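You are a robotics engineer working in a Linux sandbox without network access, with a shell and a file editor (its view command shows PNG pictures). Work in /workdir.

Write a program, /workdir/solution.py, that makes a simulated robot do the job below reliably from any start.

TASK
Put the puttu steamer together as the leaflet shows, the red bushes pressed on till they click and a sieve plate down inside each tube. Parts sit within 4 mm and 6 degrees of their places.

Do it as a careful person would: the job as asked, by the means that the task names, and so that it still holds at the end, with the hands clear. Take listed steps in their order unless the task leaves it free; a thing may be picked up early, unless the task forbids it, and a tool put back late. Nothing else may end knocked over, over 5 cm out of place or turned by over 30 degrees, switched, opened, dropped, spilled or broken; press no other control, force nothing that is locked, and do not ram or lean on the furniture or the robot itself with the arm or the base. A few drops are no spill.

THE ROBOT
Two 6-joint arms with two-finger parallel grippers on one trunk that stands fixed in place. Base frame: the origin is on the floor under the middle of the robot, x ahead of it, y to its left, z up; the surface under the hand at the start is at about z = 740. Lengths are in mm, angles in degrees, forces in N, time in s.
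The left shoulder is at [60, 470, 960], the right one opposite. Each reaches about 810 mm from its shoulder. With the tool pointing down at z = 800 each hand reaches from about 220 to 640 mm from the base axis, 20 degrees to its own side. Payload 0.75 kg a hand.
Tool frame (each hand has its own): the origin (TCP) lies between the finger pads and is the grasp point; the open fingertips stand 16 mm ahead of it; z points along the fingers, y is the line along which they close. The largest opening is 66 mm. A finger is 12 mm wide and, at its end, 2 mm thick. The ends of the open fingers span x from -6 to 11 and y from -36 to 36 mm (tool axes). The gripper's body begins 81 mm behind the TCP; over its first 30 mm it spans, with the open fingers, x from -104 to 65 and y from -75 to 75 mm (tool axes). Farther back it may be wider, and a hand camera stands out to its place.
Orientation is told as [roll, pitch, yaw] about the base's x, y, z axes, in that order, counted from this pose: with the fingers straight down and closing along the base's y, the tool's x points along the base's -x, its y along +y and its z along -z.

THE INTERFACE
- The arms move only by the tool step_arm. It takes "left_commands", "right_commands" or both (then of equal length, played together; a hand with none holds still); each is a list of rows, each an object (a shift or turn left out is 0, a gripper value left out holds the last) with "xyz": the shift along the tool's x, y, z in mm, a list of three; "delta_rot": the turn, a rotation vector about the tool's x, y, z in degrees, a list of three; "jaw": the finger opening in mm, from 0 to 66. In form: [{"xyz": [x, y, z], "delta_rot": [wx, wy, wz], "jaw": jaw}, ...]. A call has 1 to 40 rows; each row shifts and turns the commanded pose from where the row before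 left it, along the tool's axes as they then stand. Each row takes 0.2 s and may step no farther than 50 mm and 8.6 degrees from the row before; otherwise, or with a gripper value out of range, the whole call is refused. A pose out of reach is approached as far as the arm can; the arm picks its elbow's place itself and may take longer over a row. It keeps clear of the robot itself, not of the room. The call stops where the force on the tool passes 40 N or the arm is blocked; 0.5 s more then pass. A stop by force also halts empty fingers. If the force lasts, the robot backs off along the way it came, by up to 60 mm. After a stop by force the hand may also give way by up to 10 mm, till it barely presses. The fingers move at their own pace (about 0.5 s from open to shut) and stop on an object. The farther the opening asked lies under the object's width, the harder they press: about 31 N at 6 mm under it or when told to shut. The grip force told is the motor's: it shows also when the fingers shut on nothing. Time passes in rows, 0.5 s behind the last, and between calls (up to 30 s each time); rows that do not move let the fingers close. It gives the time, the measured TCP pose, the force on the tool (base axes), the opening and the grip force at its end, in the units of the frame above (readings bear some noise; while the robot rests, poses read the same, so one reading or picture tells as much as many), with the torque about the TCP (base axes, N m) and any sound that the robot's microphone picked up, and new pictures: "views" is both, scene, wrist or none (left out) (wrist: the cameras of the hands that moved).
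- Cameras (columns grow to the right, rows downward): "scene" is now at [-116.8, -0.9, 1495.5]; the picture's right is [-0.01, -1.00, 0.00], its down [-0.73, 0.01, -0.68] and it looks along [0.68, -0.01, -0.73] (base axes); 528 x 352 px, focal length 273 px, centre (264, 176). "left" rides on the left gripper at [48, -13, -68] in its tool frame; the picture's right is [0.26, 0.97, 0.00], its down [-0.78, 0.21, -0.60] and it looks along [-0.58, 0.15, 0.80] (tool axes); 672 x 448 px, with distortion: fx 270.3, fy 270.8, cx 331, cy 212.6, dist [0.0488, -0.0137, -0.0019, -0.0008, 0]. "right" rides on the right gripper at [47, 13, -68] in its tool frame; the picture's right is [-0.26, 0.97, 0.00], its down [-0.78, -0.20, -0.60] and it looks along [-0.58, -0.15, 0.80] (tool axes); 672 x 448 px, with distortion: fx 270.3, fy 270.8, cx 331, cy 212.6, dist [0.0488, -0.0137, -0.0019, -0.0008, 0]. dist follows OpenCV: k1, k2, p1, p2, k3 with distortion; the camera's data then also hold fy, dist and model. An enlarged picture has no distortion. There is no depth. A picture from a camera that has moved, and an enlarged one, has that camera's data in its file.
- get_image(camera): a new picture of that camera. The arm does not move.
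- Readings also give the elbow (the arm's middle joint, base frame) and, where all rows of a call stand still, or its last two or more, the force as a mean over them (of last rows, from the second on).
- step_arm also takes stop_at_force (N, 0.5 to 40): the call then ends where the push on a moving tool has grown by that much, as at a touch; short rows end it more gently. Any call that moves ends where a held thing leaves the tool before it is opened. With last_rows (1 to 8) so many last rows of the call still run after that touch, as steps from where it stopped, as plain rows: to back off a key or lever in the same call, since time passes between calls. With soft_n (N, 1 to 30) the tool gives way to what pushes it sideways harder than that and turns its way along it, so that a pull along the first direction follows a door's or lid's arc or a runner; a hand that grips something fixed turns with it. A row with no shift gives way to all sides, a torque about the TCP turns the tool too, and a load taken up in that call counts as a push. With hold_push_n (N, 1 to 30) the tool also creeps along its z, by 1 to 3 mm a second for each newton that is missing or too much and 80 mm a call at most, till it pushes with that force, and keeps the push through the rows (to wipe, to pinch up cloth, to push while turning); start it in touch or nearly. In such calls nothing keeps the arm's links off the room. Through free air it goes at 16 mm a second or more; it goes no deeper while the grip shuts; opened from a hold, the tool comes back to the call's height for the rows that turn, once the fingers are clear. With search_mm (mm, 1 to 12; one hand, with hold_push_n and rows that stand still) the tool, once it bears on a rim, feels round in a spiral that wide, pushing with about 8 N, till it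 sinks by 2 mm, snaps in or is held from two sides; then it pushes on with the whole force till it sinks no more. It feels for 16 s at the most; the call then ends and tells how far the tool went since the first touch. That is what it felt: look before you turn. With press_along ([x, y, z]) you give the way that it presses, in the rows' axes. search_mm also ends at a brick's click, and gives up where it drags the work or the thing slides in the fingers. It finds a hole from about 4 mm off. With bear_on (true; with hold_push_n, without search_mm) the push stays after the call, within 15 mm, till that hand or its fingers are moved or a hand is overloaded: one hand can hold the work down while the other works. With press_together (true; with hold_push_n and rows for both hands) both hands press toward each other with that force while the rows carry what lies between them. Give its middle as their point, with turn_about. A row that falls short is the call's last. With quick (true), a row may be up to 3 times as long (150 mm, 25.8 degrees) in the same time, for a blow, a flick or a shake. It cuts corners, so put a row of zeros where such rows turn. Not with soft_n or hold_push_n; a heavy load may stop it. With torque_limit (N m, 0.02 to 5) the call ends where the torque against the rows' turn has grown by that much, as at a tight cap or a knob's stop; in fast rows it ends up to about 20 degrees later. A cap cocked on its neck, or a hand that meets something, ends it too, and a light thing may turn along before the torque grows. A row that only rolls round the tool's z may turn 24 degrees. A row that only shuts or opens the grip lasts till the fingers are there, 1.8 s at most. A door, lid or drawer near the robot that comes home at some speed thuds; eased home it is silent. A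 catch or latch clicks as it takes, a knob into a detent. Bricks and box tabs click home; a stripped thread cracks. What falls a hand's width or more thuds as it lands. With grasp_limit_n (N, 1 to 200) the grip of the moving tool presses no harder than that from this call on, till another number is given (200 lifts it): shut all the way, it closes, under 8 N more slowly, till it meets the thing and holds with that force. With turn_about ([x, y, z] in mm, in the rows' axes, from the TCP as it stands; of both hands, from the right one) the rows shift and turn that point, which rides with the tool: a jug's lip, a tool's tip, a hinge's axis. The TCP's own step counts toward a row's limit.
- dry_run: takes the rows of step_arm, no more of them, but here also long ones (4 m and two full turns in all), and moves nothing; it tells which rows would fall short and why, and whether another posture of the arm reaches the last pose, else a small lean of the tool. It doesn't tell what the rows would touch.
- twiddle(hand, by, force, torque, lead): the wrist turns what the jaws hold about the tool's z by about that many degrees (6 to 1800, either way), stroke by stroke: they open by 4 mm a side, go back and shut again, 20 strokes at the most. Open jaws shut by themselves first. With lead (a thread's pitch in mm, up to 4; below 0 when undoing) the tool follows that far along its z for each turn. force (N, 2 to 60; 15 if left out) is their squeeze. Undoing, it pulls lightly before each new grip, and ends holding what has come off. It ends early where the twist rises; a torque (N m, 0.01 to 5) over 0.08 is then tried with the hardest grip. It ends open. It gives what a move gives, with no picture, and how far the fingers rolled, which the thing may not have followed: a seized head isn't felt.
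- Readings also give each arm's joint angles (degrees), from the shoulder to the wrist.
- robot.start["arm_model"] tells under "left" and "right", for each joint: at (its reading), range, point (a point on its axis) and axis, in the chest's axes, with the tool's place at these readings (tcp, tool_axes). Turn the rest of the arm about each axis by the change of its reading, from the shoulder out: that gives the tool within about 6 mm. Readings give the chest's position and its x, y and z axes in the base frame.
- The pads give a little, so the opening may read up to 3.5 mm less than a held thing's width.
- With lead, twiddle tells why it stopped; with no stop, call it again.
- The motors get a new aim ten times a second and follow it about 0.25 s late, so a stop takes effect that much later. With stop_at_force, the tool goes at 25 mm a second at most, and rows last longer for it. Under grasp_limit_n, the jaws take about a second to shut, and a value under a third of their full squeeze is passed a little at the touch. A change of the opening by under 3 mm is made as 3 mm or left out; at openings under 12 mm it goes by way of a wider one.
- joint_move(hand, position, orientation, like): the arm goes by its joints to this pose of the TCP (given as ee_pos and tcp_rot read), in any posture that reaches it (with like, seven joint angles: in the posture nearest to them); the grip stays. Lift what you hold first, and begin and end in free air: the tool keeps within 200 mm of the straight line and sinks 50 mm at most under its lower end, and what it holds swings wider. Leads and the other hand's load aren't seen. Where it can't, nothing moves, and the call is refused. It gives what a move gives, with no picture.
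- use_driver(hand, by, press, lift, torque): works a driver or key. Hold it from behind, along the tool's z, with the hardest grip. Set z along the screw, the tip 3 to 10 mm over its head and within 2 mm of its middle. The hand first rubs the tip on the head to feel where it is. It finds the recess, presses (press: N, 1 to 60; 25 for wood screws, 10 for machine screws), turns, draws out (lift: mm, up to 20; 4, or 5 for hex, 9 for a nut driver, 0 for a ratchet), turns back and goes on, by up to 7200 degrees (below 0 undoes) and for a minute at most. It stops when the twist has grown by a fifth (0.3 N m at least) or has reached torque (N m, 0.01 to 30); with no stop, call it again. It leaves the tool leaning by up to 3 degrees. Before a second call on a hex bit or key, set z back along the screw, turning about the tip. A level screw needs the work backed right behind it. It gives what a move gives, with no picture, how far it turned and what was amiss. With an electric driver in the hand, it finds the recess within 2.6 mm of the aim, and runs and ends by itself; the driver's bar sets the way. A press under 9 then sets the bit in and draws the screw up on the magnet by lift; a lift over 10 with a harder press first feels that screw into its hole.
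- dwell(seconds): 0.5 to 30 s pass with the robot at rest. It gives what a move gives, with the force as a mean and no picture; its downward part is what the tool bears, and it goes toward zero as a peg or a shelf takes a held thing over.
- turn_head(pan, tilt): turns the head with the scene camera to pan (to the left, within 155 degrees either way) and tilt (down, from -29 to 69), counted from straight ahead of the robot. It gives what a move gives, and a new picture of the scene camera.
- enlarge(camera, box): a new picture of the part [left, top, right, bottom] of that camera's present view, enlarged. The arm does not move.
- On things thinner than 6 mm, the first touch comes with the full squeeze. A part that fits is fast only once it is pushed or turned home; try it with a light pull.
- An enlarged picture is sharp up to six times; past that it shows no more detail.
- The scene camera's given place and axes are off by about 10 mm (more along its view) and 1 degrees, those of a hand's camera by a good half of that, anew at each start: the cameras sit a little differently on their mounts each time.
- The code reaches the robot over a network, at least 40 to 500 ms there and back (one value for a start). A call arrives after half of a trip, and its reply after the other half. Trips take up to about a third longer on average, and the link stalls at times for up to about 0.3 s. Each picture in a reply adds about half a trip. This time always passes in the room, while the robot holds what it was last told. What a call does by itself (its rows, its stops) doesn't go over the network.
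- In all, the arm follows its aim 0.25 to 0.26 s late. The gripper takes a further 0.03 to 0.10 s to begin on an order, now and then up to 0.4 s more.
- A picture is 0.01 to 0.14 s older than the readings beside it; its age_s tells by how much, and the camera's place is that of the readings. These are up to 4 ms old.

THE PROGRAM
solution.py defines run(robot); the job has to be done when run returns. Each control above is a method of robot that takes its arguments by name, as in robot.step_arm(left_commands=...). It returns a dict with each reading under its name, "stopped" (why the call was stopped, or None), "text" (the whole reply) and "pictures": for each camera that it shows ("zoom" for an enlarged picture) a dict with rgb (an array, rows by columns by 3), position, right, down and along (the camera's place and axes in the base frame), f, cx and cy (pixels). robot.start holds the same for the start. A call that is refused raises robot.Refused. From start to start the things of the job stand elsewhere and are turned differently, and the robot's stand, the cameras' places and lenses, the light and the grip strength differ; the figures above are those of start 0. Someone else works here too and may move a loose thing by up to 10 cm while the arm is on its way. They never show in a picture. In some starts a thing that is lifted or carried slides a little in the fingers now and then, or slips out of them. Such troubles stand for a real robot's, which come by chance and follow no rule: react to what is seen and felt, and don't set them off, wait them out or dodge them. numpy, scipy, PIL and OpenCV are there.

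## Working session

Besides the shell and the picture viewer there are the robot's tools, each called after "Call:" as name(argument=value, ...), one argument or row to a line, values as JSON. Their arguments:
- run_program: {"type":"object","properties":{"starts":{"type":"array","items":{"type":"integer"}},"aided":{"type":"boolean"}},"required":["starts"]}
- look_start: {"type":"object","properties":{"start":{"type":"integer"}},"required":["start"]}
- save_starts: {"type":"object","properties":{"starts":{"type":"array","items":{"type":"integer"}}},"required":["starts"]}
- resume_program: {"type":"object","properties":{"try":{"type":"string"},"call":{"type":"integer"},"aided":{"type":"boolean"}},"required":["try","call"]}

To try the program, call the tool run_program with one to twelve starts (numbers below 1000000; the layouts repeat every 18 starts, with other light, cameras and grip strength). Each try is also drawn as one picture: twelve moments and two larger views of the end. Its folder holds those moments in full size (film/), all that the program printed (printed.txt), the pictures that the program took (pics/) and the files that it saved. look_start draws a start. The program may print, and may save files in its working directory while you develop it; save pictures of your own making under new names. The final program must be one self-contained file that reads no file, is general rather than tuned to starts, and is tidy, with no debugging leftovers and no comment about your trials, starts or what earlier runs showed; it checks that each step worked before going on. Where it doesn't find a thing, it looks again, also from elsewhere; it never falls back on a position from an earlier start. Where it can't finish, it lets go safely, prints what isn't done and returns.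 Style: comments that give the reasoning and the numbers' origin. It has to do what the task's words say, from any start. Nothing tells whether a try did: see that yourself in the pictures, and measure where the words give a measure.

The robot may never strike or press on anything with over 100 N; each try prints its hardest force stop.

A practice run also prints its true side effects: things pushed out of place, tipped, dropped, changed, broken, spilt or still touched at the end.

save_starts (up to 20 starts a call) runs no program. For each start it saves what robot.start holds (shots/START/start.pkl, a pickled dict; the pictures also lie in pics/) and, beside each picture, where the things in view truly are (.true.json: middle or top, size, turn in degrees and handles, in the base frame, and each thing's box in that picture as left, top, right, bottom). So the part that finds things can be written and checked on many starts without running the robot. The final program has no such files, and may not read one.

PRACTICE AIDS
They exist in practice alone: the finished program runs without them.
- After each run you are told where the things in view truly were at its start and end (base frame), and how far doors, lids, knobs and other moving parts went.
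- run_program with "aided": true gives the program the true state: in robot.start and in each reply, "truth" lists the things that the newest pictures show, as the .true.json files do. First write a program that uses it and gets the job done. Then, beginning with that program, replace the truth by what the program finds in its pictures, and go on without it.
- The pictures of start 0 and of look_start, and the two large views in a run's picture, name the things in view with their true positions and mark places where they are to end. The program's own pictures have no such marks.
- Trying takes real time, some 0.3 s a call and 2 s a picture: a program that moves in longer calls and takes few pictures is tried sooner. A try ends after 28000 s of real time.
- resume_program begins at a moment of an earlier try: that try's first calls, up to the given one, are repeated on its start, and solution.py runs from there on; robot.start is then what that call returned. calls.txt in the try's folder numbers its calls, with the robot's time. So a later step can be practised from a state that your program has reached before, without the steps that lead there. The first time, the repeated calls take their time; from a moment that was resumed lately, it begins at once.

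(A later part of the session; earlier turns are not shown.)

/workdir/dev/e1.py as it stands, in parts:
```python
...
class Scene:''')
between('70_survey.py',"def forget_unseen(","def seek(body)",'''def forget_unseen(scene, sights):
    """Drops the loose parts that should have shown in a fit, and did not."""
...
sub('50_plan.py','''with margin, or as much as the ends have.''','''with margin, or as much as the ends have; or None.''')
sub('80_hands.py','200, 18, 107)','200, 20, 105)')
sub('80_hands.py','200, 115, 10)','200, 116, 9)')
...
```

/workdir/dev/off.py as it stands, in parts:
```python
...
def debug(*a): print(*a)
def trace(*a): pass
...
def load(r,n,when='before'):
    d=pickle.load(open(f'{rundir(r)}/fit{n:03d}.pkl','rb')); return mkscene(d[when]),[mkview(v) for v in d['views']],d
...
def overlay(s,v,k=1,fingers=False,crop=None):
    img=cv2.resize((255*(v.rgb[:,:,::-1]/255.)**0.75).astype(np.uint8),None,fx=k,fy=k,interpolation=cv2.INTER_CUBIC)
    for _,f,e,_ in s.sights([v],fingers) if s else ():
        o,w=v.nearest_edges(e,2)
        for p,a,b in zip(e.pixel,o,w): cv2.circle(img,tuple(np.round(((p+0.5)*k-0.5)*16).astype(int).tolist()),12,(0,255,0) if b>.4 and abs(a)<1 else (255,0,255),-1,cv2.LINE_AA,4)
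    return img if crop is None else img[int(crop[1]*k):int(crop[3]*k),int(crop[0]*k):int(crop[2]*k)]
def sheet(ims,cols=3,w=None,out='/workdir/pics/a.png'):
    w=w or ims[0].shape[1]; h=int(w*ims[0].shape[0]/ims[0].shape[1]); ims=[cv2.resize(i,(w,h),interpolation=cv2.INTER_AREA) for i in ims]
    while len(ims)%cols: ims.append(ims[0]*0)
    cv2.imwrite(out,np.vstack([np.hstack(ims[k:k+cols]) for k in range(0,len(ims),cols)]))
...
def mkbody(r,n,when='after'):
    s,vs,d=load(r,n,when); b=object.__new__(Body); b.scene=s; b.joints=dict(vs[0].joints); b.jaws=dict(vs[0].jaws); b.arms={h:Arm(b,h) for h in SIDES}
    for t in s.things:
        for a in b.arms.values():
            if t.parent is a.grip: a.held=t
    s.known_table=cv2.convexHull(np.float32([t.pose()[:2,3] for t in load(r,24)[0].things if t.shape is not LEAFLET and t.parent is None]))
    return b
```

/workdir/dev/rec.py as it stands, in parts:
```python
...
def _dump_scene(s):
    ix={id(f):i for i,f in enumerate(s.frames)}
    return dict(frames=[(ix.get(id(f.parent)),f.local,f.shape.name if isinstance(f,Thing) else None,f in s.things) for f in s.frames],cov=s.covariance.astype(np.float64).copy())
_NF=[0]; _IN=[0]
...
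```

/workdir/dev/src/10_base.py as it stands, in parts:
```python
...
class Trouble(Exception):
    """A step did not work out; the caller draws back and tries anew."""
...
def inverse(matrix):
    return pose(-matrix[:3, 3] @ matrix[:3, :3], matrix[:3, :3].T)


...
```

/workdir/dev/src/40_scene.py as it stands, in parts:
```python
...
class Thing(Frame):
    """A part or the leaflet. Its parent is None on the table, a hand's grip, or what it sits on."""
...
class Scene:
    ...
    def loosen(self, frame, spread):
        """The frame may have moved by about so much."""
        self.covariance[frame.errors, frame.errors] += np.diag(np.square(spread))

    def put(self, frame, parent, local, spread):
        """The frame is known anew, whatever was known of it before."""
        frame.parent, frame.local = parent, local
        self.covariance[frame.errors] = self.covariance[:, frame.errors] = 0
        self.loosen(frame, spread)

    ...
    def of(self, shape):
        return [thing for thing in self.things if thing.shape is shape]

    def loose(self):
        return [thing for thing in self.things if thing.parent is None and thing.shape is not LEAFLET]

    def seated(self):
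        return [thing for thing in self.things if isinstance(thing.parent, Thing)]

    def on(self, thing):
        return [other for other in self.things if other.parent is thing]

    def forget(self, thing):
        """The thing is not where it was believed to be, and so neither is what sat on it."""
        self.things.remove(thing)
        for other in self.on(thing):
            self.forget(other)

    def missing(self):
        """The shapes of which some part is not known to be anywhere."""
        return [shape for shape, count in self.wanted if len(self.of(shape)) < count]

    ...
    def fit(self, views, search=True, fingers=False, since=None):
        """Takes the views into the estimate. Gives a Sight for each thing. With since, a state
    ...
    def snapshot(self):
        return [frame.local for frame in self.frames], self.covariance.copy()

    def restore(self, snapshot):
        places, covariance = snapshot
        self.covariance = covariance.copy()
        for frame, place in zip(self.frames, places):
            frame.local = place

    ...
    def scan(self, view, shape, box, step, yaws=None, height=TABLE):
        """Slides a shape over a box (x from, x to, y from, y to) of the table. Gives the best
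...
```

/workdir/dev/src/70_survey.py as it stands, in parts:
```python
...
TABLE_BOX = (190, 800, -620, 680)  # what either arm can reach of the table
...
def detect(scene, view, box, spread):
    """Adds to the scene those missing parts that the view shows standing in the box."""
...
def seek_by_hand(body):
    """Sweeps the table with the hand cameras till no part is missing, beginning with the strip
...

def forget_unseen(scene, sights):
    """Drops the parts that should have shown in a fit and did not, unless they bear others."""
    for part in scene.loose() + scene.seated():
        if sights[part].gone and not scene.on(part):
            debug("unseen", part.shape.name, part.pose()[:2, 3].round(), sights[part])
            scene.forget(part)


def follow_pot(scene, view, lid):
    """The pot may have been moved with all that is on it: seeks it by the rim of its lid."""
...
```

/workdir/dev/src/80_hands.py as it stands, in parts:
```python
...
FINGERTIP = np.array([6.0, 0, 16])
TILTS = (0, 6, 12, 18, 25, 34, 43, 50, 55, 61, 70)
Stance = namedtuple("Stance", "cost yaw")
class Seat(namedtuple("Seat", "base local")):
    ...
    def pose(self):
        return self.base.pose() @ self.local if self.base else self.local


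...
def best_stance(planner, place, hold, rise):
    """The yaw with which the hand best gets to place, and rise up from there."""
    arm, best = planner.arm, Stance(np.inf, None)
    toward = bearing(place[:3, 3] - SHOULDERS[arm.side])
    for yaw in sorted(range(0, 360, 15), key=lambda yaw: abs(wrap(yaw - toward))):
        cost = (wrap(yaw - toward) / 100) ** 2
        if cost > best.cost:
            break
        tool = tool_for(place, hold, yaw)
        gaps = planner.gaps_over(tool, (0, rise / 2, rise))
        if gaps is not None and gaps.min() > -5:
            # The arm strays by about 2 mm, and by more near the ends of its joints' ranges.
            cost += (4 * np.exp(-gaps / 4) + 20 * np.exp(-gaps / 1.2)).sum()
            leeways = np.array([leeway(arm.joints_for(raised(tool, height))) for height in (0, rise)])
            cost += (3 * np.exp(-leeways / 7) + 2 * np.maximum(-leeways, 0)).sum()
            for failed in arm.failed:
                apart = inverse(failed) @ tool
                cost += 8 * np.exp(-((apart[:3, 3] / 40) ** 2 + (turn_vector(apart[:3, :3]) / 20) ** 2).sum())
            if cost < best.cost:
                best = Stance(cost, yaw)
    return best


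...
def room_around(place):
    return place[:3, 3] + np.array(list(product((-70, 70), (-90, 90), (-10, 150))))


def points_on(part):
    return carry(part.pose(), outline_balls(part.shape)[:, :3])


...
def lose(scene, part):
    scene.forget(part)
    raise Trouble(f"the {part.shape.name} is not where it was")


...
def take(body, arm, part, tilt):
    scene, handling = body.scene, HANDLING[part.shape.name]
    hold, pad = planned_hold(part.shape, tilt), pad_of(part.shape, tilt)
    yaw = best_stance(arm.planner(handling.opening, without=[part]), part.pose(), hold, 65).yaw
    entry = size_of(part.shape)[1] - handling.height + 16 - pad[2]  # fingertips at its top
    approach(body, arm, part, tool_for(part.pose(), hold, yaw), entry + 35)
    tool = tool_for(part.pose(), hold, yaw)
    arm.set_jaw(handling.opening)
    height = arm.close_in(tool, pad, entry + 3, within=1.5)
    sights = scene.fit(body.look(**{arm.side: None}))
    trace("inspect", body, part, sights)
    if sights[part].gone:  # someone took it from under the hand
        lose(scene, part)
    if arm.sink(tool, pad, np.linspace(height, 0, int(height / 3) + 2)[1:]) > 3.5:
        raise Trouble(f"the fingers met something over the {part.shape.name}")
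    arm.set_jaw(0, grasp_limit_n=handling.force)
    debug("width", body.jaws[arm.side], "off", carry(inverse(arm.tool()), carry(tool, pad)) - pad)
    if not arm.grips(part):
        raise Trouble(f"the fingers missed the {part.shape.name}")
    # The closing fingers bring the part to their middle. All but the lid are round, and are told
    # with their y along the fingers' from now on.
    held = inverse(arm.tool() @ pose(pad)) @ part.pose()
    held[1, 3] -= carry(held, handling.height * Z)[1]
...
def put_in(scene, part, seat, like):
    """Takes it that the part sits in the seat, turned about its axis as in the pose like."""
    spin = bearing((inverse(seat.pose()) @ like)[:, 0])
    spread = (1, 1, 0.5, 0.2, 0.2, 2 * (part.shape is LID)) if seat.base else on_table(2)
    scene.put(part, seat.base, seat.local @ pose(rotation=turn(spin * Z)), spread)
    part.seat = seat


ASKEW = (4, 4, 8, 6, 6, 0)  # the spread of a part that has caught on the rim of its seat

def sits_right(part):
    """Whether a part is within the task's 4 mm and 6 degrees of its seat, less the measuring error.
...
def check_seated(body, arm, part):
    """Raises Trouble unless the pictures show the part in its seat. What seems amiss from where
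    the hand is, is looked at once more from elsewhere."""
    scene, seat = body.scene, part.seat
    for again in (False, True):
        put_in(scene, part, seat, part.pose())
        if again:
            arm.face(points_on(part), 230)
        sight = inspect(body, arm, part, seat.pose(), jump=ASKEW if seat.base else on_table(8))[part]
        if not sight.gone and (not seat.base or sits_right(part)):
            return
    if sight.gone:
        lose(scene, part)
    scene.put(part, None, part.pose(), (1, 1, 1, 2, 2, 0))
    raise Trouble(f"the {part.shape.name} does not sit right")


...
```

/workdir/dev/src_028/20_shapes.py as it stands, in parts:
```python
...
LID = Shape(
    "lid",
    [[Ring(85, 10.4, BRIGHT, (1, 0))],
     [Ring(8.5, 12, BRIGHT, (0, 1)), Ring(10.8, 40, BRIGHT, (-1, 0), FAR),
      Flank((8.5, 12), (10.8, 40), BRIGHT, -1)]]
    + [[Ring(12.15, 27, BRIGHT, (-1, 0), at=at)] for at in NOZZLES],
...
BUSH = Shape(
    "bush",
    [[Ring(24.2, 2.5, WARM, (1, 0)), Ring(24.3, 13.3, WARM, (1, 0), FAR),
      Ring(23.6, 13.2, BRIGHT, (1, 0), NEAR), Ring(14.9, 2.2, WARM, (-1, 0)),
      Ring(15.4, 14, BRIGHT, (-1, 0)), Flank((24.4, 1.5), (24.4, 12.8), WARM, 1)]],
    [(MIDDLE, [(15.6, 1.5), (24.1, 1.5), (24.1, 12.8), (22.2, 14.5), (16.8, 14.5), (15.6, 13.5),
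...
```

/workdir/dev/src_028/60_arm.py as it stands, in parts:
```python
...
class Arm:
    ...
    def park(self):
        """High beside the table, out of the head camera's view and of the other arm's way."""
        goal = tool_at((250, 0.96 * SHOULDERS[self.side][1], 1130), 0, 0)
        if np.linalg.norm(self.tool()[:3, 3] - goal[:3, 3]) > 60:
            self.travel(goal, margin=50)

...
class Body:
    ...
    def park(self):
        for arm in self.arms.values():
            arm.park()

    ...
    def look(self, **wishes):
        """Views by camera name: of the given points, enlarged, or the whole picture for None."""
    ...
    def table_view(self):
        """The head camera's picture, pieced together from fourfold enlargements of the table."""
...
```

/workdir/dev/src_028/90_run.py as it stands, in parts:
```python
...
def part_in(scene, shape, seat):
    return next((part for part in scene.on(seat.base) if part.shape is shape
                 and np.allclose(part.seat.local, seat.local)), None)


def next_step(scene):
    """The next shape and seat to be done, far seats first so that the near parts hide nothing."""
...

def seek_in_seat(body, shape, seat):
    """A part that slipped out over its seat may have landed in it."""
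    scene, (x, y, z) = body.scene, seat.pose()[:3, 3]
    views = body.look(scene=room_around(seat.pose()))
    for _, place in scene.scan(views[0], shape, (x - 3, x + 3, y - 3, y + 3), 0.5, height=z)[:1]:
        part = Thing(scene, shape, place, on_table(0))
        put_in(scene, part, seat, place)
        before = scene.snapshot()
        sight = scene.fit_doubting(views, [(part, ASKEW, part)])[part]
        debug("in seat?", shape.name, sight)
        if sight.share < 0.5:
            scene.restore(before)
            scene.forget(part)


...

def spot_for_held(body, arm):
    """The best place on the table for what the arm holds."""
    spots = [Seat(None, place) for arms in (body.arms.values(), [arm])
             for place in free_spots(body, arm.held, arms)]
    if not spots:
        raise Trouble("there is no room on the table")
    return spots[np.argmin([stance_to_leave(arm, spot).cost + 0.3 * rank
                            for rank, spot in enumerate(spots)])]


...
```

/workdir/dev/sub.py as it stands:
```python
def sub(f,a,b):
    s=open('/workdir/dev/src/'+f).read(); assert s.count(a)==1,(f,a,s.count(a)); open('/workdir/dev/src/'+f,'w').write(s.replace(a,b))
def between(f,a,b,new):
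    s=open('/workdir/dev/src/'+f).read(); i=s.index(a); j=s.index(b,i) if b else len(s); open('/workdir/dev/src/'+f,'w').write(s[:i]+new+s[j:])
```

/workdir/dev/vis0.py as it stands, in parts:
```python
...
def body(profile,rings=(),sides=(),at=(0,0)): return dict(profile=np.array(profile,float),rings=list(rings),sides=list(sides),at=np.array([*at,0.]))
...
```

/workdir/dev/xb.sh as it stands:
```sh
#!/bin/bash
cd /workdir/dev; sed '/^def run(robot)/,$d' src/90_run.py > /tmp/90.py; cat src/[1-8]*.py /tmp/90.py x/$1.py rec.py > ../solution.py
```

```bash
cd /workdir/runs; for r in 030_start14 030_start23 030_start28; do echo $r; grep -v "^\[16\]" $r/debug.txt | grep "route\|TROUBLE\|jumped\|review\|unseen\|detect\|rests\|pressed\|heard" | sed 's/np.float64//g' | cut -c1-200 | awk '{printf "%s; ", $0} /route/{print ""}' | cut -c1-330; done
```

```text
030_start14
[172] detect left sieve 0.8 [573. 132.]; [173] route lid [449. 452.] 0.3 left 0 [418. 128. 812.]; 
[179] TROUBLE the lid is not where it was; [195] detect scene lid 0.99 [438. 534.]; [195] route lid [439. 534.] 0.4 left 0 [418. 128. 812.]; 
[253] rests at -0.0; [264] route bush [284. 326.] 6.2 left 0 [454.  97. 824.]; 
[322] rests at 2.0; [350] pressed 12 [5.6, -5.1, 18.6]; [351] >> heard: snap; [351] pressed 16 [7.2, -7.2, 24.0]; [362] route bush [383. -73.] 6.2 left 50 [428. 175. 824.]; 
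[418] rests at 1.2; [447] >> heard: snap; [447] pressed 12 [5.8, -4.9, 20.9]; [458] route bush [263. 430.] 11.5 left 18 [375. 114. 823.]; 
[512] rests at 0.7; [541] >> heard: snap; [541] pressed 12 [4.8, -5.7, 20.8]; [552] route tube [496. -77.] 2.8 left 43 [455.  98. 823.]; 
[616] rests at 1.7; [627] route tube [ 596. -268.] 5.2 right 12 [330. -30. 740.]; 
[685] rests at 0.3; [696] route tube [330. -29.] 0.1 left 12 [429. 174. 823.]; 
[761] rests at 1.4; [772] route tube [609. -43.] 2.8 right 43 [375. 114. 823.]; 
[838] rests at 0.7; [849] route sieve [571. 131.] 2.2 left 25 [456.  96. 843.]; 
[930] rests at 0.8; [941] route sieve [ 301. -163.] 4.3 left 34 [430. 174. 843.]; 
[1019] rests at 0.6; [1030] route sieve [ 409. -165.] 6.3 right 12 [360. -30. 740.]; 
[1083] rests at -0.8; [1094] route sieve [360. -30.] 1.2 left 12 [374. 114. 844.]; 
[1174] rests at -0.4; [1185] route cap [247.  16.] 0.9 left 18 [455.  96. 939.]; 
[1240] rests at 0.4; [1251] route cap [ 424. -379.] 5.6 right 0 [300. -30. 740.]; 
[1304] rests at -0.3; [1315] route cap [301. -29.] 0.3 left 12 [429. 174. 939.]; 
[1369] rests at -0.1; [1380] route cap [ 264. -288.] 4.1 right 43 [374. 113. 940.]; 
[1434] rests at -0.2; [1448] review [('cap', (0.89), 74), ('cap', (0.76), 68), ('bush', 0.0, 0), ('sieve', 0.0, 0), ('bush', 0.0, 0), ('bush', 0.0, 0), ('cap', (0.68), 70), ('sieve', 0.0, 0), ('tube', (0.84), 31), ('tube',; 
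030_start23
[100] route lid [555. 290.] 0.4 left 12 [493.  70. 812.]; 
[106] TROUBLE the lid is not where it was; [122] detect scene lid 0.99 [620. 358.]; [122] route lid [620. 358.] 0.4 left 12 [493.  70. 812.]; 
[182] rests at 0.0; [193] route bush [467. 450.] 7.7 left 25 [536.  50. 824.]; 
[250] rests at 8.4; [278] >> heard: snap; [278] pressed 12 [5.2, -4.8, 18.6]; [289] route bush [372. 247.] 4.6 left 0 [488. 116. 824.]; 
[347] rests at 10.0; [375] pressed 12 [-0.2, 0.1, 16.8]; [376] >> heard: snap; [376] pressed 16 [9.0, -7.8, 25.7]; [387] route bush [360. 384.] 7.4 left 12 [455.  42. 824.]; 
[426] jumped bush Sight(due=(217.0), found=(94.77472686767578)) Sight(due=(219.0), found=(154.03260040283203)); [443] rests at 3.4; [471] pressed 12 [2.0, -2.7, 17.9]; [472] >> heard: snap; [472] pressed 16 [6.5, -8.7, 25.8]; [483] route tube [ 632. -200.] 3.5 right 50 [537.  51. 822.]; 
[550] rests at 1.9; [561] route tube [ 733. -327.] 5.6 right 61 [489. 117. 822.]; 
[581] TROUBLE the tube is not where it was; [597] detect scene tube 0.98 [ 732. -326.]; [597] route tube [ 732. -327.] 5.8 right 61 [489. 117. 822.]; 
[616] TROUBLE the tube is not where it was; [632] detect scene tube 0.97 [ 732. -326.]; [632] route tube [ 732. -327.] 8.9 right 43 [360. 150. 740.]; 
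[691] rests at 0.6; [702] route tube [360. 151.] 0.3 left 12 [488. 116. 822.]; 
[766] rests at 1.6; [777] route tube [699. -70.] 7.9 right 55 [455.  42. 822.]; 
[845] rests at 1.3; [855] jumped tube Sight(due=(173.0), found=(62.94865036010742)) Sight(due=(174.0), found=(100.70878601074219)); [856] route sieve [ 476. -117.] 15.0 left 43 [537.  51. 843.]; 
[930] rests at 1.1; [941] route sieve [ 537. -327.] 7.2 right 12 [360.   0. 740.]; 
[994] rests at 0.3; [1005] route sieve [360.   0.] 2.1 left 25 [489. 116. 843.]; 
[1083] rests at 0.6; [1094] route sieve [566. -85.] 9.8 right 25 [360.   0. 740.]; 
[1148] rests at 0.2; [1159] route sieve [361.   1.] 4.1 left 34 [455.  42. 844.]; 
[1234] rests at 0.5; [1245] route cap [355. -85.] 1.8 left 34 [536.  51. 939.]; 
[1300] rests at 0.1; [1311] route cap [ 445. -247.] 5.4 right 55 [488. 116. 939.]; 
[1350] jumped cap Sight(due=(106.0), found=(33.930419921875)) Sight(due=(104.0), found=(52.146629333496094)); [1365] rests at 0.8; [1376] route cap [ 495. -450.] 2.6 right 43 [455.  42. 940.]; 
[1431] rests at 0.5; [1445] review [('cap', (0.82), 66), ('sieve', 0.0, 0), ('sieve', 0.0, 0), ('sieve', 0.0, 0), ('bush', 0.0, 0), ('bush', 0.0, 0), ('cap', (0.77), 67), ('bush', 0.0, 0), ('tube', (0.74), 19), ('tube', (; 
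030_start28
[101] route lid [497. 268.] 0.3 left 12 [409.  13. 812.]; 
[159] rests at -0.4; [170] route bush [314. 220.] 5.3 left 0 [434.  51. 824.]; 
[225] rests at 1.5; [253] >> heard: snap; [253] pressed 12 [3.5, -3.1, 20.3]; [264] route bush [261. 115.] 6.8 left 18 [430. -29. 824.]; 
[319] rests at 2.8; [347] pressed 12 [3.2, -4.1, 18.8]; [348] >> heard: snap; [348] pressed 16 [0.6, -0.4, 18.6]; [359] route bush [309. 373.] 6.3 left 0 [361.  15. 824.]; 
[414] rests at 0.9; [444] pressed 12 [2.2, -3.4, 15.9]; [445] >> heard: snap; [445] pressed 16 [4.7, -6.7, 18.6]; [456] route tube [ 496. -283.] 1.5 right 34 [433.  52. 822.]; 
[521] rests at 1.7; [532] route tube [ 498. -195.] 0.3 right 18 [429. -29. 823.]; 
[604] rests at 0.9; [615] route tube [ 303. -367.] 2.1 right 18 [361.  15. 823.]; 
[679] rests at 1.2; [690] route sieve [ 383. -312.] 7.3 right 6 [270. -90. 740.]; 
[743] rests at -0.3; [754] route sieve [270. -90.] 2.1 left 25 [434.  52. 843.]; 
[830] rests at -0.2; [841] route sieve [561. -44.] 4.1 right 34 [429. -29. 843.]; 
[923] rests at 1.1; [934] route sieve [ 284. -249.] 3.4 right 25 [360.  15. 844.]; 
[1011] rests at -0.0; [1022] route cap [ 412. -157.] 2.1 right 34 [433.  52. 939.]; 
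[1079] rests at 0.5; [1090] route cap [ 452. -461.] 1.2 right 25 [428. -29. 940.]; 
[1146] rests at -0.1; [1157] route cap [687. -76.] 18.1 right 61 [360.  15. 940.]; 
[1211] rests at -0.7; [1225] review [('bush', 0.0, 0), ('bush', 0.0, 0), ('bush', 0.0, 0), ('lid', (1.0), 54), ('sieve', 0.0, 0), ('tube', (0.72), 57), ('tube', (0.81), 37), ('sieve', 0.0, 0), ('tube', (0.7), 32), ('cap', ; 
```

```bash
cd /workdir/runs; awk '$1>=209 && $1<=230' 030_start7/replies.txt | cut -c1-120; awk '$1>=887 && $1<=908' 024_start3/replies.txt | sed 's/l:.*r:/r:/' | cut -c1-120; grep -n "fit.*tube" 030_start23/debug.txt | sed -n 5,10p | cut -c1-200
```

```text
209 step_arm t=335.7 l:[348.5, 242.4, 779.7] F[1.6, -0.6, 1.2] w40.0 g0.0 r:[251.2, -444.1, 1134.4] F[1.2, 0.1, 1.5] w66
210 step_arm t=336.7 l:[348.4, 242.4, 776.3] F[-1.1, 1.2, 2.6] w40.0 g0.0 r:[251.1, -444.1, 1134.5] F[0.8, -0.7, 0.9] w6
211 step_arm t=337.8 l:[348.5, 242.4, 775.9] F[-2.2, 1.0, 3.7] w19.4 g32.8 r:[251.1, -444.1, 1134.5] F[1.4, 0.0, -0.5] w
212 step_arm t=338.9 l:[347.4, 243.2, 777.1] F[1.6, -1.2, -7.9] w19.4 g32.6 r:[251.1, -444.1, 1134.5] F[2.0, 0.0, 0.7] w
213 step_arm t=340.0 l:[347.6, 243.7, 783.1] F[1.8, -1.8, -5.6] w19.4 g32.7 r:[251.0, -444.1, 1134.5] F[1.1, -0.1, 0.4] 
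214 step_arm t=341.1 l:[348.5, 242.7, 792.3] F[0.5, -0.2, -7.4] w19.4 g33.4 r:[251.0, -444.1, 1134.6] F[1.1, -0.3, 1.2] 
215 step_arm t=342.0 l:[347.8, 243.4, 806.1] F[0.7, 0.5, -7.2] w19.4 g32.8 r:[251.0, -444.1, 1134.6] F[1.3, 0.6, -0.3] w
216 step_arm t=343.0 l:[348.1, 243.4, 820.0] F[0.1, -0.3, -5.9] w19.4 g32.7 r:[250.9, -444.1, 1134.6] F[0.7, -0.2, 0.2] 
217 dwell t=344.2 l:[348.4, 243.2, 821.0] F[0.5, -0.7, -6.8] w19.4 g33.2 r:[250.9, -444.1, 1134.6] F[1.7, -0.2, 0.0] w66
220 dwell t=346.1 l:[348.8, 243.1, 821.6] F[0.8, 1.1, -6.6] w19.4 g32.8 r:[250.8, -444.1, 1134.7] F[1.6, -0.6, -0.1] w66
221 step_arm t=350.6 l:[372.3, 21.7, 902.4] F[-0.3, -1.0, -0.4] w19.4 g32.7 r:[250.8, -444.0, 1134.6] F[-0.1, -0.1, 1.3]
222 dwell t=351.8 l:[371.8, 21.5, 901.4] F[0.3, -0.2, -0.7] w19.4 g33.4 r:[250.8, -444.0, 1134.6] F[-0.1, 0.0, 0.2] w66.
225 dwell t=353.7 l:[371.9, 21.7, 900.9] F[0.3, 0.1, 0.0] w19.4 g33.5 r:[250.8, -444.0, 1134.7] F[1.3, 0.1, 0.8] w66.0 g
226 step_arm t=355.0 l:[370.1, 22.2, 887.9] F[0.9, -0.6, 0.2] w19.4 g33.1 r:[250.7, -444.1, 1134.7] F[2.0, 0.5, -0.2] w6
227 step_arm t=355.9 l:[369.8, 22.1, 882.6] F[1.8, -1.0, 1.2] w21.6 g0.0 r:[250.7, -444.1, 1134.7] F[-0.3, 0.4, -0.2] w6
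228 step_arm t=356.5 l:[369.9, 22.1, 881.9] F[1.5, -0.7, 1.8] w0.0 g25.7 r:[250.7, -444.1, 1134.7] F[1.0, -0.1, 0.4] w66
229 dwell t=358.3 l:[370.0, 22.1, 881.4] F[2.3, -3.3, 1.2] w0.0 g25.6 r:[250.7, -444.0, 1134.7] F[0.1, 1.0, 0.3] w66.0 g
230 step_arm t=359.2 l:[370.2, 23.0, 881.5] F[0.0, 1.3, -0.9] w15.0 g0.1 r:[250.7, -444.1, 1134.6] F[-0.1, 0.2, -0.3] w6
887 step_arm t=1032.3 r:[320.3, -251.7, 861.2] F[0.8, 1.2, 2.9] w25.9 g0.1
888 step_arm t=1033.2 r:[320.2, -250.6, 859.2] F[1.6, 0.2, 3.2] w25.9 g0.1
889 step_arm t=1034.2 r:[320.1, -250.6, 858.8] F[-0.7, -0.8, 4.6] w11.6 g33.2
890 step_arm t=1035.1 r:[318.9, -251.5, 862.0] F[0.6, -0.9, -4.7] w11.6 g33.0
891 step_arm t=1036.0 r:[319.1, -250.4, 867.2] F[-0.6, -0.3, -4.5] w11.6 g32.8
892 step_arm t=1036.8 r:[318.8, -250.9, 874.6] F[0.4, -0.1, -4.9] w11.6 g32.6
893 step_arm t=1037.7 r:[319.3, -249.1, 891.7] F[0.3, -0.9, -4.6] w11.6 g33.2
894 step_arm t=1038.5 r:[318.5, -250.0, 904.0] F[-0.1, -0.5, -4.4] w11.6 g32.8
895 dwell t=1039.7 r:[318.7, -250.0, 904.5] F[-0.1, 0.0, -5.5] w11.6 g32.9
898 dwell t=1041.3 r:[318.7, -249.9, 905.1] F[0.1, -0.1, -4.8] w11.6 g33.2
899 step_arm t=1045.4 r:[274.1, -76.4, 907.7] F[-0.1, 1.8, 1.1] w11.6 g33.3
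900 dwell t=1046.5 r:[274.2, -76.9, 906.3] F[0.2, 0.7, 1.8] w11.6 g33.1
903 dwell t=1048.2 r:[273.9, -77.0, 905.8] F[0.5, -0.7, 2.2] w11.6 g32.3
904 step_arm t=1049.5 r:[273.7, -79.2, 892.9] F[0.3, 1.3, 2.4] w11.6 g32.8
905 step_arm t=1050.3 r:[273.1, -80.4, 886.2] F[1.0, 1.1, 2.4] w11.6 g33.0
906 step_arm t=1051.4 r:[271.9, -79.9, 879.5] F[-0.1, 1.0, 2.2] w0.0 g26.0
907 step_arm t=1052.5 r:[272.0, -80.0, 879.6] F[-1.6, -1.6, -0.1] w15.1 g0.0
908 joint_move t=1053.3 r:[272.0, -80.0, 879.6] F[-0.9, -1.9, -0.5] w15.1 g0.2
80:[560] fit56 tube err[ 2.  -0.4  0.2] true tilt 0 foot [824.0, 949.0] lean 0.4 z 823.1 | *tube:0.60/269
83:[567] fit57 tube err[ 4.7  1.2 -0.1] true tilt 0 foot [740.0, 865.0] lean 0.1 z 739.8 | sieve:0.50/12 *tube:0.75/212 tube:0.43/49
84:[581] fit58 tube err[4.3 1.3 0. ] true tilt 0 foot [740.0, 865.0] lean 0.1 z 739.9 | *tube:0.30/173
88:[603] fit61 tube err[4.2 1.3 0.1] true tilt 0 foot [740.0, 865.0] lean 0.0 z 739.9 | *tube:0.79/130
89:[616] fit62 tube err[4.  1.4 0.2] true tilt 0 foot [740.0, 865.0] lean 0.1 z 740.0 | *tube:0.20/170
93:[638] fit65 tube err[4.6 1.1 0.1] true tilt 0 foot [740.0, 865.0] lean 0.1 z 739.8 | *tube:0.71/241
```

```bash
cd /workdir/dev && cat > /tmp/v.py <<'E'
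import sys; sys.path.insert(0,'/workdir/dev')
from off import *
ims=[]
for r,n in (('030_start23',57),('030_start23',58),('030_start23',62),('030_start23',66)):
    s,vs,d=load(r,n,'after'); ims.append(overlay(s,vs[0],1.3))
sheet(ims,2)
E
python3 /tmp/v.py; cd ../runs; cat 02[45]_start*/debug.txt 030_start{14,23,28}/debug.txt | grep -o "\*[a-z]*:[0-9.]*/[0-9]*" | tr -d '*' | tr ':/' '  ' | awk '$2<0.42{print $1,$2,$3}' | sort | tr '\n' ';'
```

```text
bush 0.00 314;cap 0.28 109;cap 0.32 89;cap 0.34 73;cap 0.35 26;cap 0.40 119;cap 0.40 124;lid 0.03 352;lid 0.03 394;lid 0.06 380;sieve 0.26 18;sieve 0.26 53;sieve 0.28 88;sieve 0.30 13;sieve 0.36 70;sieve 0.39 82;sieve 0.39 90;tube 0.20 170;tube 0.30 173;tube 0.32 137;tube 0.36 145;tube 0.36 180;tube 0.36 282;tube 0.36 308;tube 0.36 318;tube 0.37 167;tube 0.37 220;tube 0.38 406;tube 0.39 169;tube 0.39 192;tube 0.39 338;tube 0.40 326;tube 0.41 176;tube 0.41 185;tube 0.41 289;
```

View /workdir/pics/a.png

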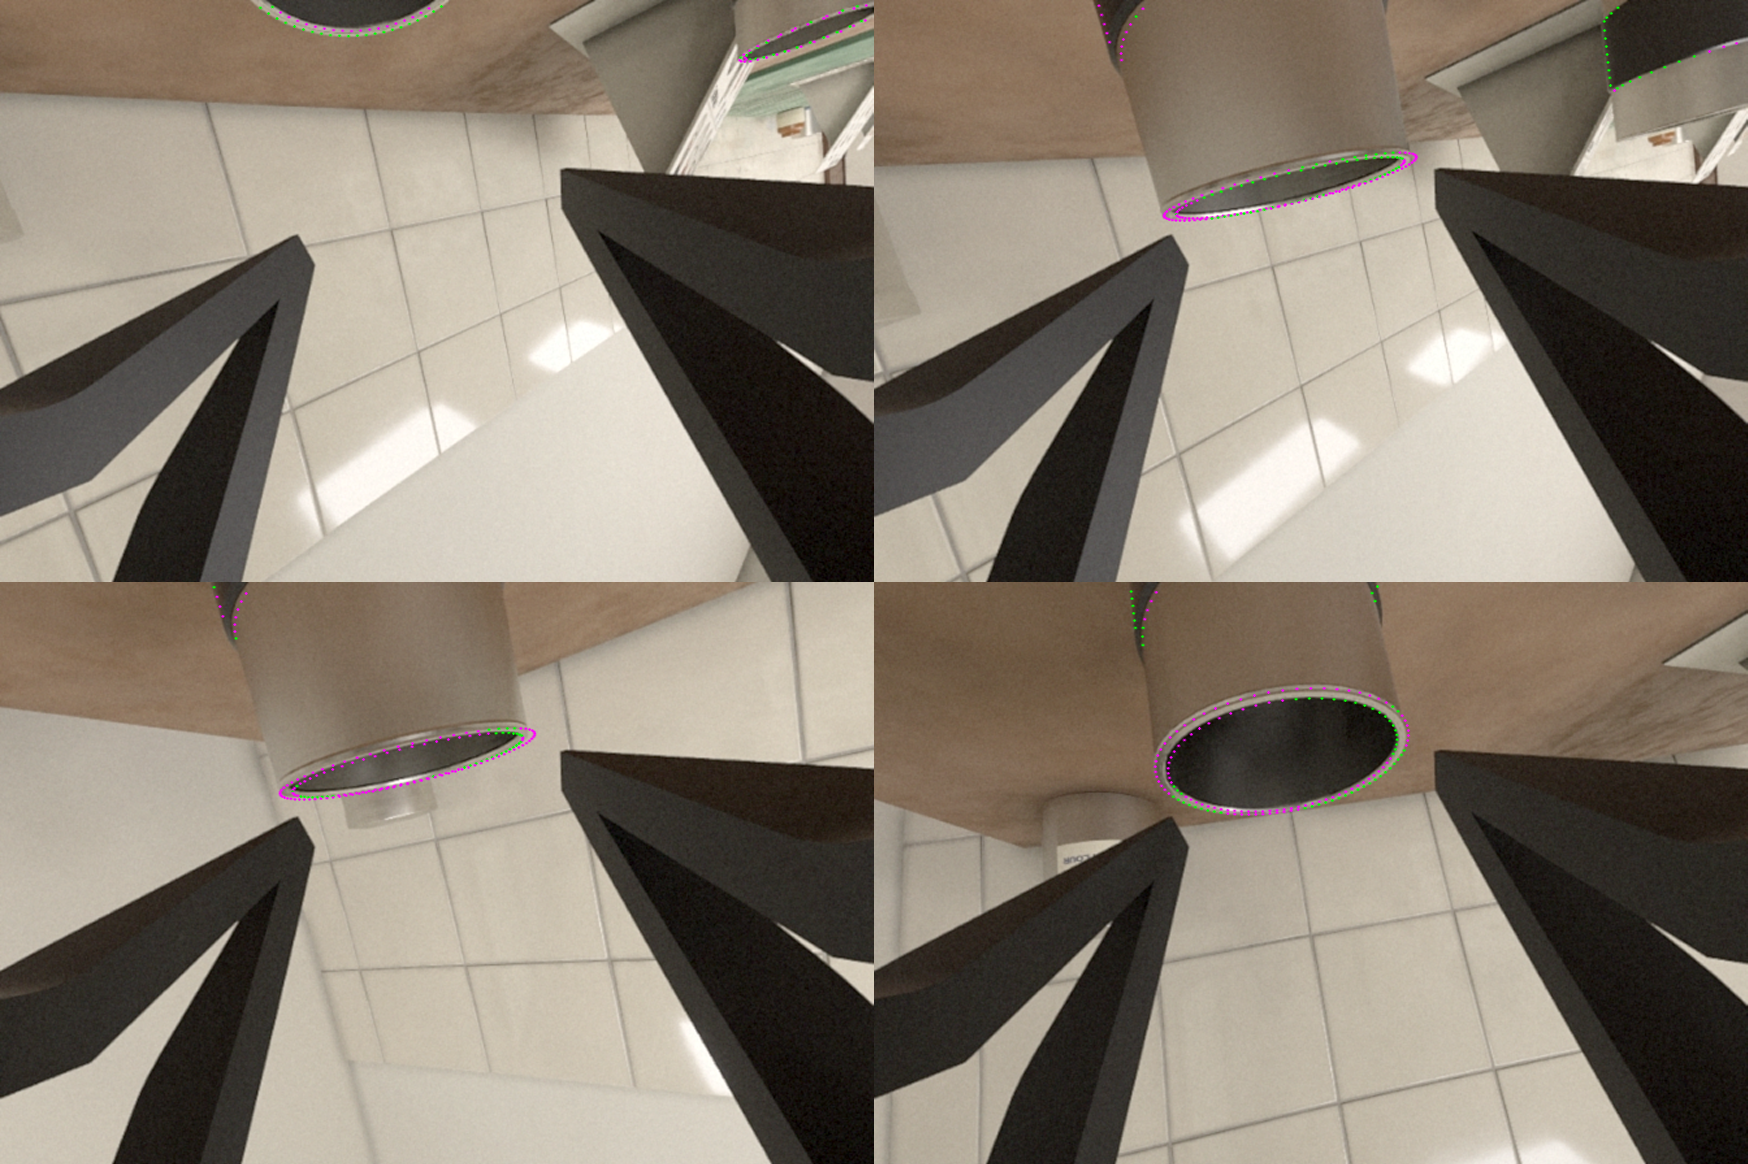

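```bash
cd /workdir/dev && cat > /tmp/e.py <<'E'
import sys; sys.path.insert(0,'/workdir/dev')
from sub import *
sub('80_hands.py','TILTS = (0, 6, 12, 18,','TILTS = (0, 6, 11, 15, 19,')
sub('80_hands.py','gaps.min() > -5:','gaps.min() > -7:')
sub('80_hands.py','''    sights = scene.fit(body.look(**{arm.side: None}))
    trace("inspect", body, part, sights)
    if sights[part].gone:  # someone took it from under the hand
        lose(scene, part)
''','''    sights = scene.fit(body.look(**{arm.side: None}))
    trace("inspect", body, part, sights)
    # Someone may have taken it from under the hand. From so near, few edges match in any case.
    if sights[part].gone and sights[part].share < 0.15:
        lose(scene, part)
''')
sub('70_survey.py','''def forget_unseen(scene, sights):
    """Drops the parts that should have shown in a fit and did not, unless they bear others."""
    for part in scene.loose() + scene.seated():
        if sights[part].gone and not scene.on(part):''','''def forget_unseen(scene, sights, spared=None):
    """Drops the parts that should have shown in a fit and did not, unless they bear others."""
    for part in scene.loose() + scene.seated():
        if sights[part].gone and part is not spared and not scene.on(part):''')
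between('90_run.py','def seek_in_seat','def spot_for_held','''def seek_at_seat(body, shape, seat):
    """A part that slipped out over its seat may have landed in it, askew on it, or beside it."""
    scene, (x, y, z) = body.scene, seat.pose()[:3, 3]
    views = body.look(scene=np.vstack([room_around(seat.pose()), points_on(seat.base)]))
    taken = [other.pose()[:2, 3] for other in scene.seated() if other.shape is shape]
    for reach in (6, 18, 126 if shape is BUSH else 42):  # only a bush finds room on the lid
        places = [place for _, place in scene.scan(
            views[0], shape, (x - reach, x + reach, y - reach, y + reach), 1 + (reach > 18), height=z + 2)
            if all(np.linalg.norm(place[:2, 3] - at) > 40 for at in taken)]
        for place in places[:2]:
            part = Thing(scene, shape, place, np.zeros(6))
            put_in(scene, part, seat, place)
            part.local = inverse(seat.base.pose()) @ place
            scene.loosen(part, ASKEW)
            before = scene.snapshot()
            sight = scene.fit(views)[part]
            debug("at seat?", shape.name, reach, sight, (inverse(seat.local) @ part.local)[:3, 3])
            if sight.share > 0.5:
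                if not sits_right(part):
                    set_loose(scene, part)
                return
            scene.restore(before)
            scene.forget(part)


def seek(body):
    """Looks the table over with the head, and seeks what is missing then also with the hands."""
    scene = body.scene
    body.park()
    view = body.table_view()
    sights = scene.fit([view])
    for lid in scene.of(LID):
        if lid in scene.seated() and sights[lid].gone:
            follow_pot(scene, view, lid)
            sights = scene.fit([view])
    shape, seat = next_step(scene) or (None, None)
    forget_unseen(scene, sights, spared=seat and seat.base)  # a dropped part may be hiding that
    detect(scene, view, TABLE_BOX, spread=4)
    if shape in scene.missing() and not part_in(scene, shape, seat):
        seek_at_seat(body, shape, seat)
    forget_unseen(scene, scene.fit([view], search=False))
    detect(scene, view, TABLE_BOX, spread=4)
    seek_by_hand(body)
    if scene.missing():
        raise Trouble(f"a {scene.missing()[0].name} is not found")


''')
sub('80_hands.py','''    scene.put(part, None, part.pose(), (1, 1, 1, 2, 2, 0))
    raise Trouble(f"the {part.shape.name} does not sit right")''','''    set_loose(scene, part)
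    raise Trouble(f"the {part.shape.name} does not sit right")''')
sub('80_hands.py','''ASKEW = (4''','''def set_loose(scene, part):
    """Takes it that the part merely lies where it is, and has to be taken anew."""
    scene.put(part, None, part.pose(), (1, 1, 1, 2, 2, 0))
    part.home = False


ASKEW = (4''')
E
python3 /tmp/e.py; ./build.sh dev; cat > /tmp/t.py <<'E'
import sys; sys.path.insert(0,'/workdir/dev')
from off import *
# replay of start 7: the lid fell into the pot
r='030_start7'
s,vs,d=load(r,46); print([v.camera for v in vs],[t.shape.name for t in s.things])
b=mkbody(r,46,'before'); s=b.scene; b.look=lambda **k:vs
b.park=lambda:None; b.table_view=lambda:vs[0]
import time; t=time.time(); seek(b); print(time.time()-t,[(t.shape.name,t.local[:3,3]) for t in s.seated()])
E
python3 /tmp/t.py
```

```text
['scene'] ['leaflet', 'sieve', 'cap', 'sieve', 'bush', 'sieve', 'bush', 'tube', 'tube', 'tube', 'pot', 'cap', 'bush', 'cap']
at seat? lid 6 Sight(due=np.float64(189.0), found=np.float64(188.0)) [ 0.26  1.4  -0.34]
sits lid [ 0.26  1.4  -0.34] 0.2
1.997621774673462 [('lid', array([ 0.27,  1.41, 71.63]))]
```

Call:
run_program(
  starts=[7,16,17,25,10,12,13,15],
  aided=true,
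)

```text
start 7: the simulator could not run this start; take another

start 16: the simulator could not run this start; take another

start 17: the program ran to its end; ended at 1636 s after 1157 calls; force stops 0; side effects: none; picture: runs/031_start17/film.png
truly, at the start (base frame, mm): steamer pot middle [361.0, 139.0, 780.0], turned 168.0 degrees; nozzle lid middle [476.0, 422.0, 762.0], turned -76.0 degrees; puttu tube middle [567.0, 147.0, 803.0], turned 108.0 degrees; sieve plate middle [562.0, 66.0, 797.0], turned -174.0 degrees; vented cap middle [261.0, -19.0, 760.0], turned -83.0 degrees; puttu tube middle [578.0, -168.0, 803.0], turned -53.0 degrees; sieve plate middle [393.0, -144.0, 797.0], turned -148.0 degrees; vented cap middle [368.0, -38.0, 760.0], turned -64.0 degrees; puttu tube middle [460.0, -323.0, 803.0], turned 177.0 degrees; sieve plate middle [524.0, -15.0, 797.0], turned -147.0 degrees; vented cap middle [281.0, -154.0, 760.0], turned -59.0 degrees; rubber bush middle [285.0, 320.0, 747.0], turned -74.0 degrees; rubber bush middle [283.0, 421.0, 747.0], turned -35.0 degrees; rubber bush middle [397.0, 595.0, 747.0], turned -23.0 degrees; leaflet middle [785.0, 262.0, 873.0], turned -100.0 degrees
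truly, at the end (base frame, mm): steamer pot middle [361.0, 139.0, 780.0], turned 168.0 degrees; nozzle lid middle [360.0, 139.0, 834.0], turned -121.0 degrees; puttu tube middle [401.0, 114.0, 886.0], turned 94.0 degrees; vented cap middle [361.0, 187.0, 960.0], turned -53.0 degrees; puttu tube middle [361.0, 186.0, 886.0], turned -96.0 degrees; vented cap middle [401.0, 113.0, 960.0], turned -64.0 degrees; puttu tube middle [319.0, 117.0, 886.0], turned -92.0 degrees; vented cap middle [319.0, 116.0, 960.0], turned -29.0 degrees
the steamer is put together
cpu 661 calls 1157

start 25: the program ran to its end; ended at 2183 s after 1266 calls; force stops 0; side effects: none; picture: runs/031_start25/film.png
truly, at the start (base frame, mm): steamer pot middle [370.0, 33.0, 780.0], turned -84.0 degrees; nozzle lid middle [347.0, 251.0, 762.0], turned 90.0 degrees; puttu tube middle [457.0, -132.0, 803.0], turned -94.0 degrees; sieve plate middle [358.0, -358.0, 797.0], turned -68.0 degrees; vented cap middle [226.0, -142.0, 760.0], turned 26.0 degrees; puttu tube middle [455.0, -210.0, 803.0], turned -90.0 degrees; sieve plate middle [651.0, -167.0, 797.0], turned -161.0 degrees; vented cap middle [269.0, -252.0, 760.0], turned -173.0 degrees; puttu tube middle [493.0, -312.0, 803.0], turned -27.0 degrees; sieve plate middle [379.0, -151.0, 797.0], turned -172.0 degrees; vented cap middle [549.0, -149.0, 760.0], turned -106.0 degrees; rubber bush middle [201.0, -1.0, 747.0], turned -31.0 degrees; rubber bush middle [248.0, 425.0, 747.0], turned -9.0 degrees; rubber bush middle [392.0, 431.0, 747.0], turned 100.0 degrees
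truly, at the end (base frame, mm): steamer pot middle [370.0, 33.0, 780.0], turned -84.0 degrees; nozzle lid middle [370.0, 33.0, 834.0], turned 61.0 degrees; puttu tube middle [330.0, 56.0, 886.0], turned -79.0 degrees; sieve plate middle [371.0, -13.0, 901.0], turned -102.0 degrees; vented cap middle [371.0, -14.0, 960.0], turned -48.0 degrees; puttu tube middle [371.0, -14.0, 886.0], turned -89.0 degrees; sieve plate middle [330.0, 57.0, 901.0], turned -133.0 degrees; vented cap middle [329.0, 57.0, 960.0], turned 112.0 degrees; puttu tube middle [410.0, 58.0, 886.0], turned -42.0 degrees; sieve plate middle [411.0, 58.0, 901.0], turned 177.0 degrees; vented cap middle [410.0, 59.0, 960.0], turned -122.0 degrees
the steamer is put together
cpu 737 calls 1266

start 10: the program ran to its end; ended at 1887 s after 1225 calls; force stops 0; side effects: none; picture: runs/031_start10/film.png
truly, at the start (base frame, mm): steamer pot middle [406.0, 12.0, 780.0], turned -92.0 degrees; nozzle lid middle [494.0, 268.0, 762.0], turned -123.0 degrees; puttu tube middle [495.0, -195.0, 803.0], turned -76.0 degrees; sieve plate middle [559.0, -43.0, 797.0], turned -125.0 degrees; vented cap middle [450.0, -460.0, 760.0], turned -36.0 degrees; puttu tube middle [300.0, -367.0, 803.0], turned -15.0 degrees; sieve plate middle [282.0, -248.0, 797.0], turned -42.0 degrees; vented cap middle [685.0, -75.0, 760.0], turned 55.0 degrees; puttu tube middle [493.0, -283.0, 803.0], turned 72.0 degrees; sieve plate middle [381.0, -311.0, 797.0], turned 92.0 degrees; vented cap middle [410.0, -156.0, 760.0], turned -90.0 degrees; rubber bush middle [257.0, 115.0, 747.0], turned 159.0 degrees; rubber bush middle [311.0, 219.0, 747.0], turned 174.0 degrees; rubber bush middle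 [306.0, 373.0, 747.0], turned -98.0 degrees; leaflet middle [749.0, 213.0, 873.0], turned -95.0 degrees
truly, at the end (base frame, mm): steamer pot middle [406.0, 12.0, 780.0], turned -92.0 degrees; nozzle lid middle [404.0, 13.0, 834.0], turned -138.0 degrees; puttu tube middle [419.0, 58.0, 886.0], turned -60.0 degrees; sieve plate middle [359.0, 5.0, 901.0], turned -142.0 degrees; vented cap middle [419.0, 58.0, 960.0], turned 83.0 degrees; puttu tube middle [359.0, 4.0, 886.0], turned 90.0 degrees; sieve plate middle [419.0, 57.0, 901.0], turned 2.0 degrees; vented cap middle [358.0, 4.0, 960.0], turned 25.0 degrees; puttu tube middle [436.0, -22.0, 886.0], turned 73.0 degrees; sieve plate middle [436.0, -21.0, 901.0], turned 47.0 degrees; vented cap middle [436.0, -21.0, 960.0], turned -135.0 degrees
the steamer is put together
cpu 696 calls 1225

start 12: the program ran to its end; ended at 2045 s after 1312 calls; force stops 0; side effects: none; picture: runs/031_start12/film.png
truly, at the start (base frame, mm): steamer pot middle [450.0, 28.0, 780.0], turned -83.0 degrees; nozzle lid middle [477.0, 270.0, 762.0], turned 80.0 degrees; puttu tube middle [627.0, -152.0, 803.0], turned 161.0 degrees; sieve plate middle [450.0, -132.0, 797.0], turned -121.0 degrees; vented cap middle [292.0, -399.0, 760.0], turned 169.0 degrees; puttu tube middle [277.0, 14.0, 803.0], turned -143.0 degrees; sieve plate middle [624.0, -281.0, 797.0], turned -178.0 degrees; vented cap middle [263.0, -145.0, 760.0], turned -146.0 degrees; puttu tube middle [389.0, -483.0, 803.0], turned 129.0 degrees; sieve plate middle [423.0, -261.0, 797.0], turned 134.0 degrees; vented cap middle [594.0, -363.0, 760.0], turned -84.0 degrees; rubber bush middle [235.0, 112.0, 747.0], turned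 -94.0 degrees; rubber bush middle [331.0, 212.0, 747.0], turned -72.0 degrees; rubber bush middle [286.0, 380.0, 747.0], turned -177.0 degrees
truly, at the end (base frame, mm): steamer pot middle [450.0, 28.0, 780.0], turned -83.0 degrees; nozzle lid middle [449.0, 27.0, 834.0], turned 81.0 degrees; puttu tube middle [627.0, -152.0, 803.0], turned 161.0 degrees; sieve plate middle [450.0, -132.0, 797.0], turned -121.0 degrees; vented cap middle [292.0, -399.0, 760.0], turned 169.0 degrees; puttu tube middle [277.0, 14.0, 803.0], turned -143.0 degrees; sieve plate middle [624.0, -281.0, 797.0], turned -178.0 degrees; vented cap middle [263.0, -145.0, 760.0], turned -146.0 degrees; puttu tube middle [389.0, -483.0, 803.0], turned 129.0 degrees; sieve plate middle [423.0, -261.0, 797.0], turned 134.0 degrees; vented cap middle [594.0, -363.0, 760.0], turned -84.0 degrees; rubber bush middle [235.0, 112.0, 747.0], turned -94.0 degrees; rubber bush middle [481.0, 63.0, 840.0], turned -72.0 degrees; rubber bush middle [286.0, 380.0, 747.0], turned -177.0 degrees
the bush stays 13 mm over its place
the bush is not where it was
a bush is not found
a bush is not found
a bush is not found
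a bush is not found
a bush is not found
a bush is not found
a bush is not found
a bush is not found
a bush is not found
a bush is not found
not in place: bush (3 of 3), tube (3 of 3), cap (3 of 3), sieve (3 of 3)
cpu 861 calls 1312

start 13: the program ran to its end; ended at 2169 s after 1348 calls; force stops 0; side effects: none; picture: runs/031_start13/film.png
truly, at the start (base frame, mm): steamer pot middle [444.0, 135.0, 780.0], turned -77.0 degrees; nozzle lid middle [449.0, 430.0, 762.0], turned -159.0 degrees; puttu tube middle [464.0, -130.0, 803.0], turned -93.0 degrees; sieve plate middle [388.0, -41.0, 797.0], turned 89.0 degrees; vented cap middle [249.0, 107.0, 760.0], turned -104.0 degrees; puttu tube middle [402.0, -223.0, 803.0], turned -50.0 degrees; sieve plate middle [295.0, -57.0, 797.0], turned -170.0 degrees; vented cap middle [247.0, -146.0, 760.0], turned 64.0 degrees; puttu tube middle [502.0, -252.0, 803.0], turned 169.0 degrees; sieve plate middle [677.0, -329.0, 797.0], turned -63.0 degrees; vented cap middle [479.0, -358.0, 760.0], turned -126.0 degrees; rubber bush middle [288.0, 203.0, 747.0], turned 160.0 degrees; rubber bush middle [259.0, 288.0, 747.0], turned -118.0 degrees; rubber bush middle [248.0, 437.0, 747.0], turned -102.0 degrees
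truly, at the end (base frame, mm): steamer pot middle [444.0, 135.0, 780.0], turned -77.0 degrees; nozzle lid middle [444.0, 134.0, 834.0], turned 156.0 degrees; puttu tube middle [491.0, 138.0, 886.0], turned -94.0 degrees; vented cap middle [491.0, 138.0, 960.0], turned -29.0 degrees; puttu tube middle [417.0, 172.0, 886.0], turned -6.0 degrees; vented cap middle [426.0, 91.0, 960.0], turned 123.0 degrees; puttu tube middle [425.0, 91.0, 886.0], turned 138.0 degrees; vented cap middle [417.0, 172.0, 960.0], turned -67.0 degrees
the steamer is put together
cpu 701 calls 1348

start 15: the program ran to its end; ended at 2281 s after 1407 calls; force stops 0; side effects: none; picture: runs/031_start15/film.png
truly, at the start (base frame, mm): steamer pot middle [450.0, 82.0, 780.0], turned 5.0 degrees; nozzle lid middle [433.0, 335.0, 762.0], turned -165.0 degrees; puttu tube middle [634.0, -302.0, 803.0], turned 34.0 degrees; sieve plate middle [383.0, -120.0, 797.0], turned -60.0 degrees; vented cap middle [255.0, 168.0, 760.0], turned 170.0 degrees; puttu tube middle [525.0, -113.0, 803.0], turned 113.0 degrees; sieve plate middle [396.0, -323.0, 797.0], turned 80.0 degrees; vented cap middle [274.0, -158.0, 760.0], turned 157.0 degrees; puttu tube middle [534.0, -250.0, 803.0], turned -39.0 degrees; sieve plate middle [395.0, -209.0, 797.0], turned -47.0 degrees; vented cap middle [300.0, -315.0, 760.0], turned -175.0 degrees; rubber bush middle [244.0, 46.0, 747.0], turned -11.0 degrees; rubber bush middle [242.0, 334.0, 747.0], turned -94.0 degrees; rubber bush middle [267.0, 409.0, 747.0], turned 69.0 degrees
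truly, at the end (base frame, mm): steamer pot middle [450.0, 82.0, 780.0], turned 5.0 degrees; nozzle lid middle [449.0, 82.0, 834.0], turned 165.0 degrees; puttu tube middle [494.0, 95.0, 886.0], turned 34.0 degrees; vented cap middle [493.0, 95.0, 960.0], turned -100.0 degrees; puttu tube middle [437.0, 38.0, 886.0], turned 173.0 degrees; vented cap middle [437.0, 38.0, 960.0], turned -158.0 degrees; puttu tube middle [416.0, 115.0, 886.0], turned 7.0 degrees; vented cap middle [416.0, 115.0, 960.0], turned 123.0 degrees
the bush is not where it was
the steamer is put together
cpu 725 calls 1407
```

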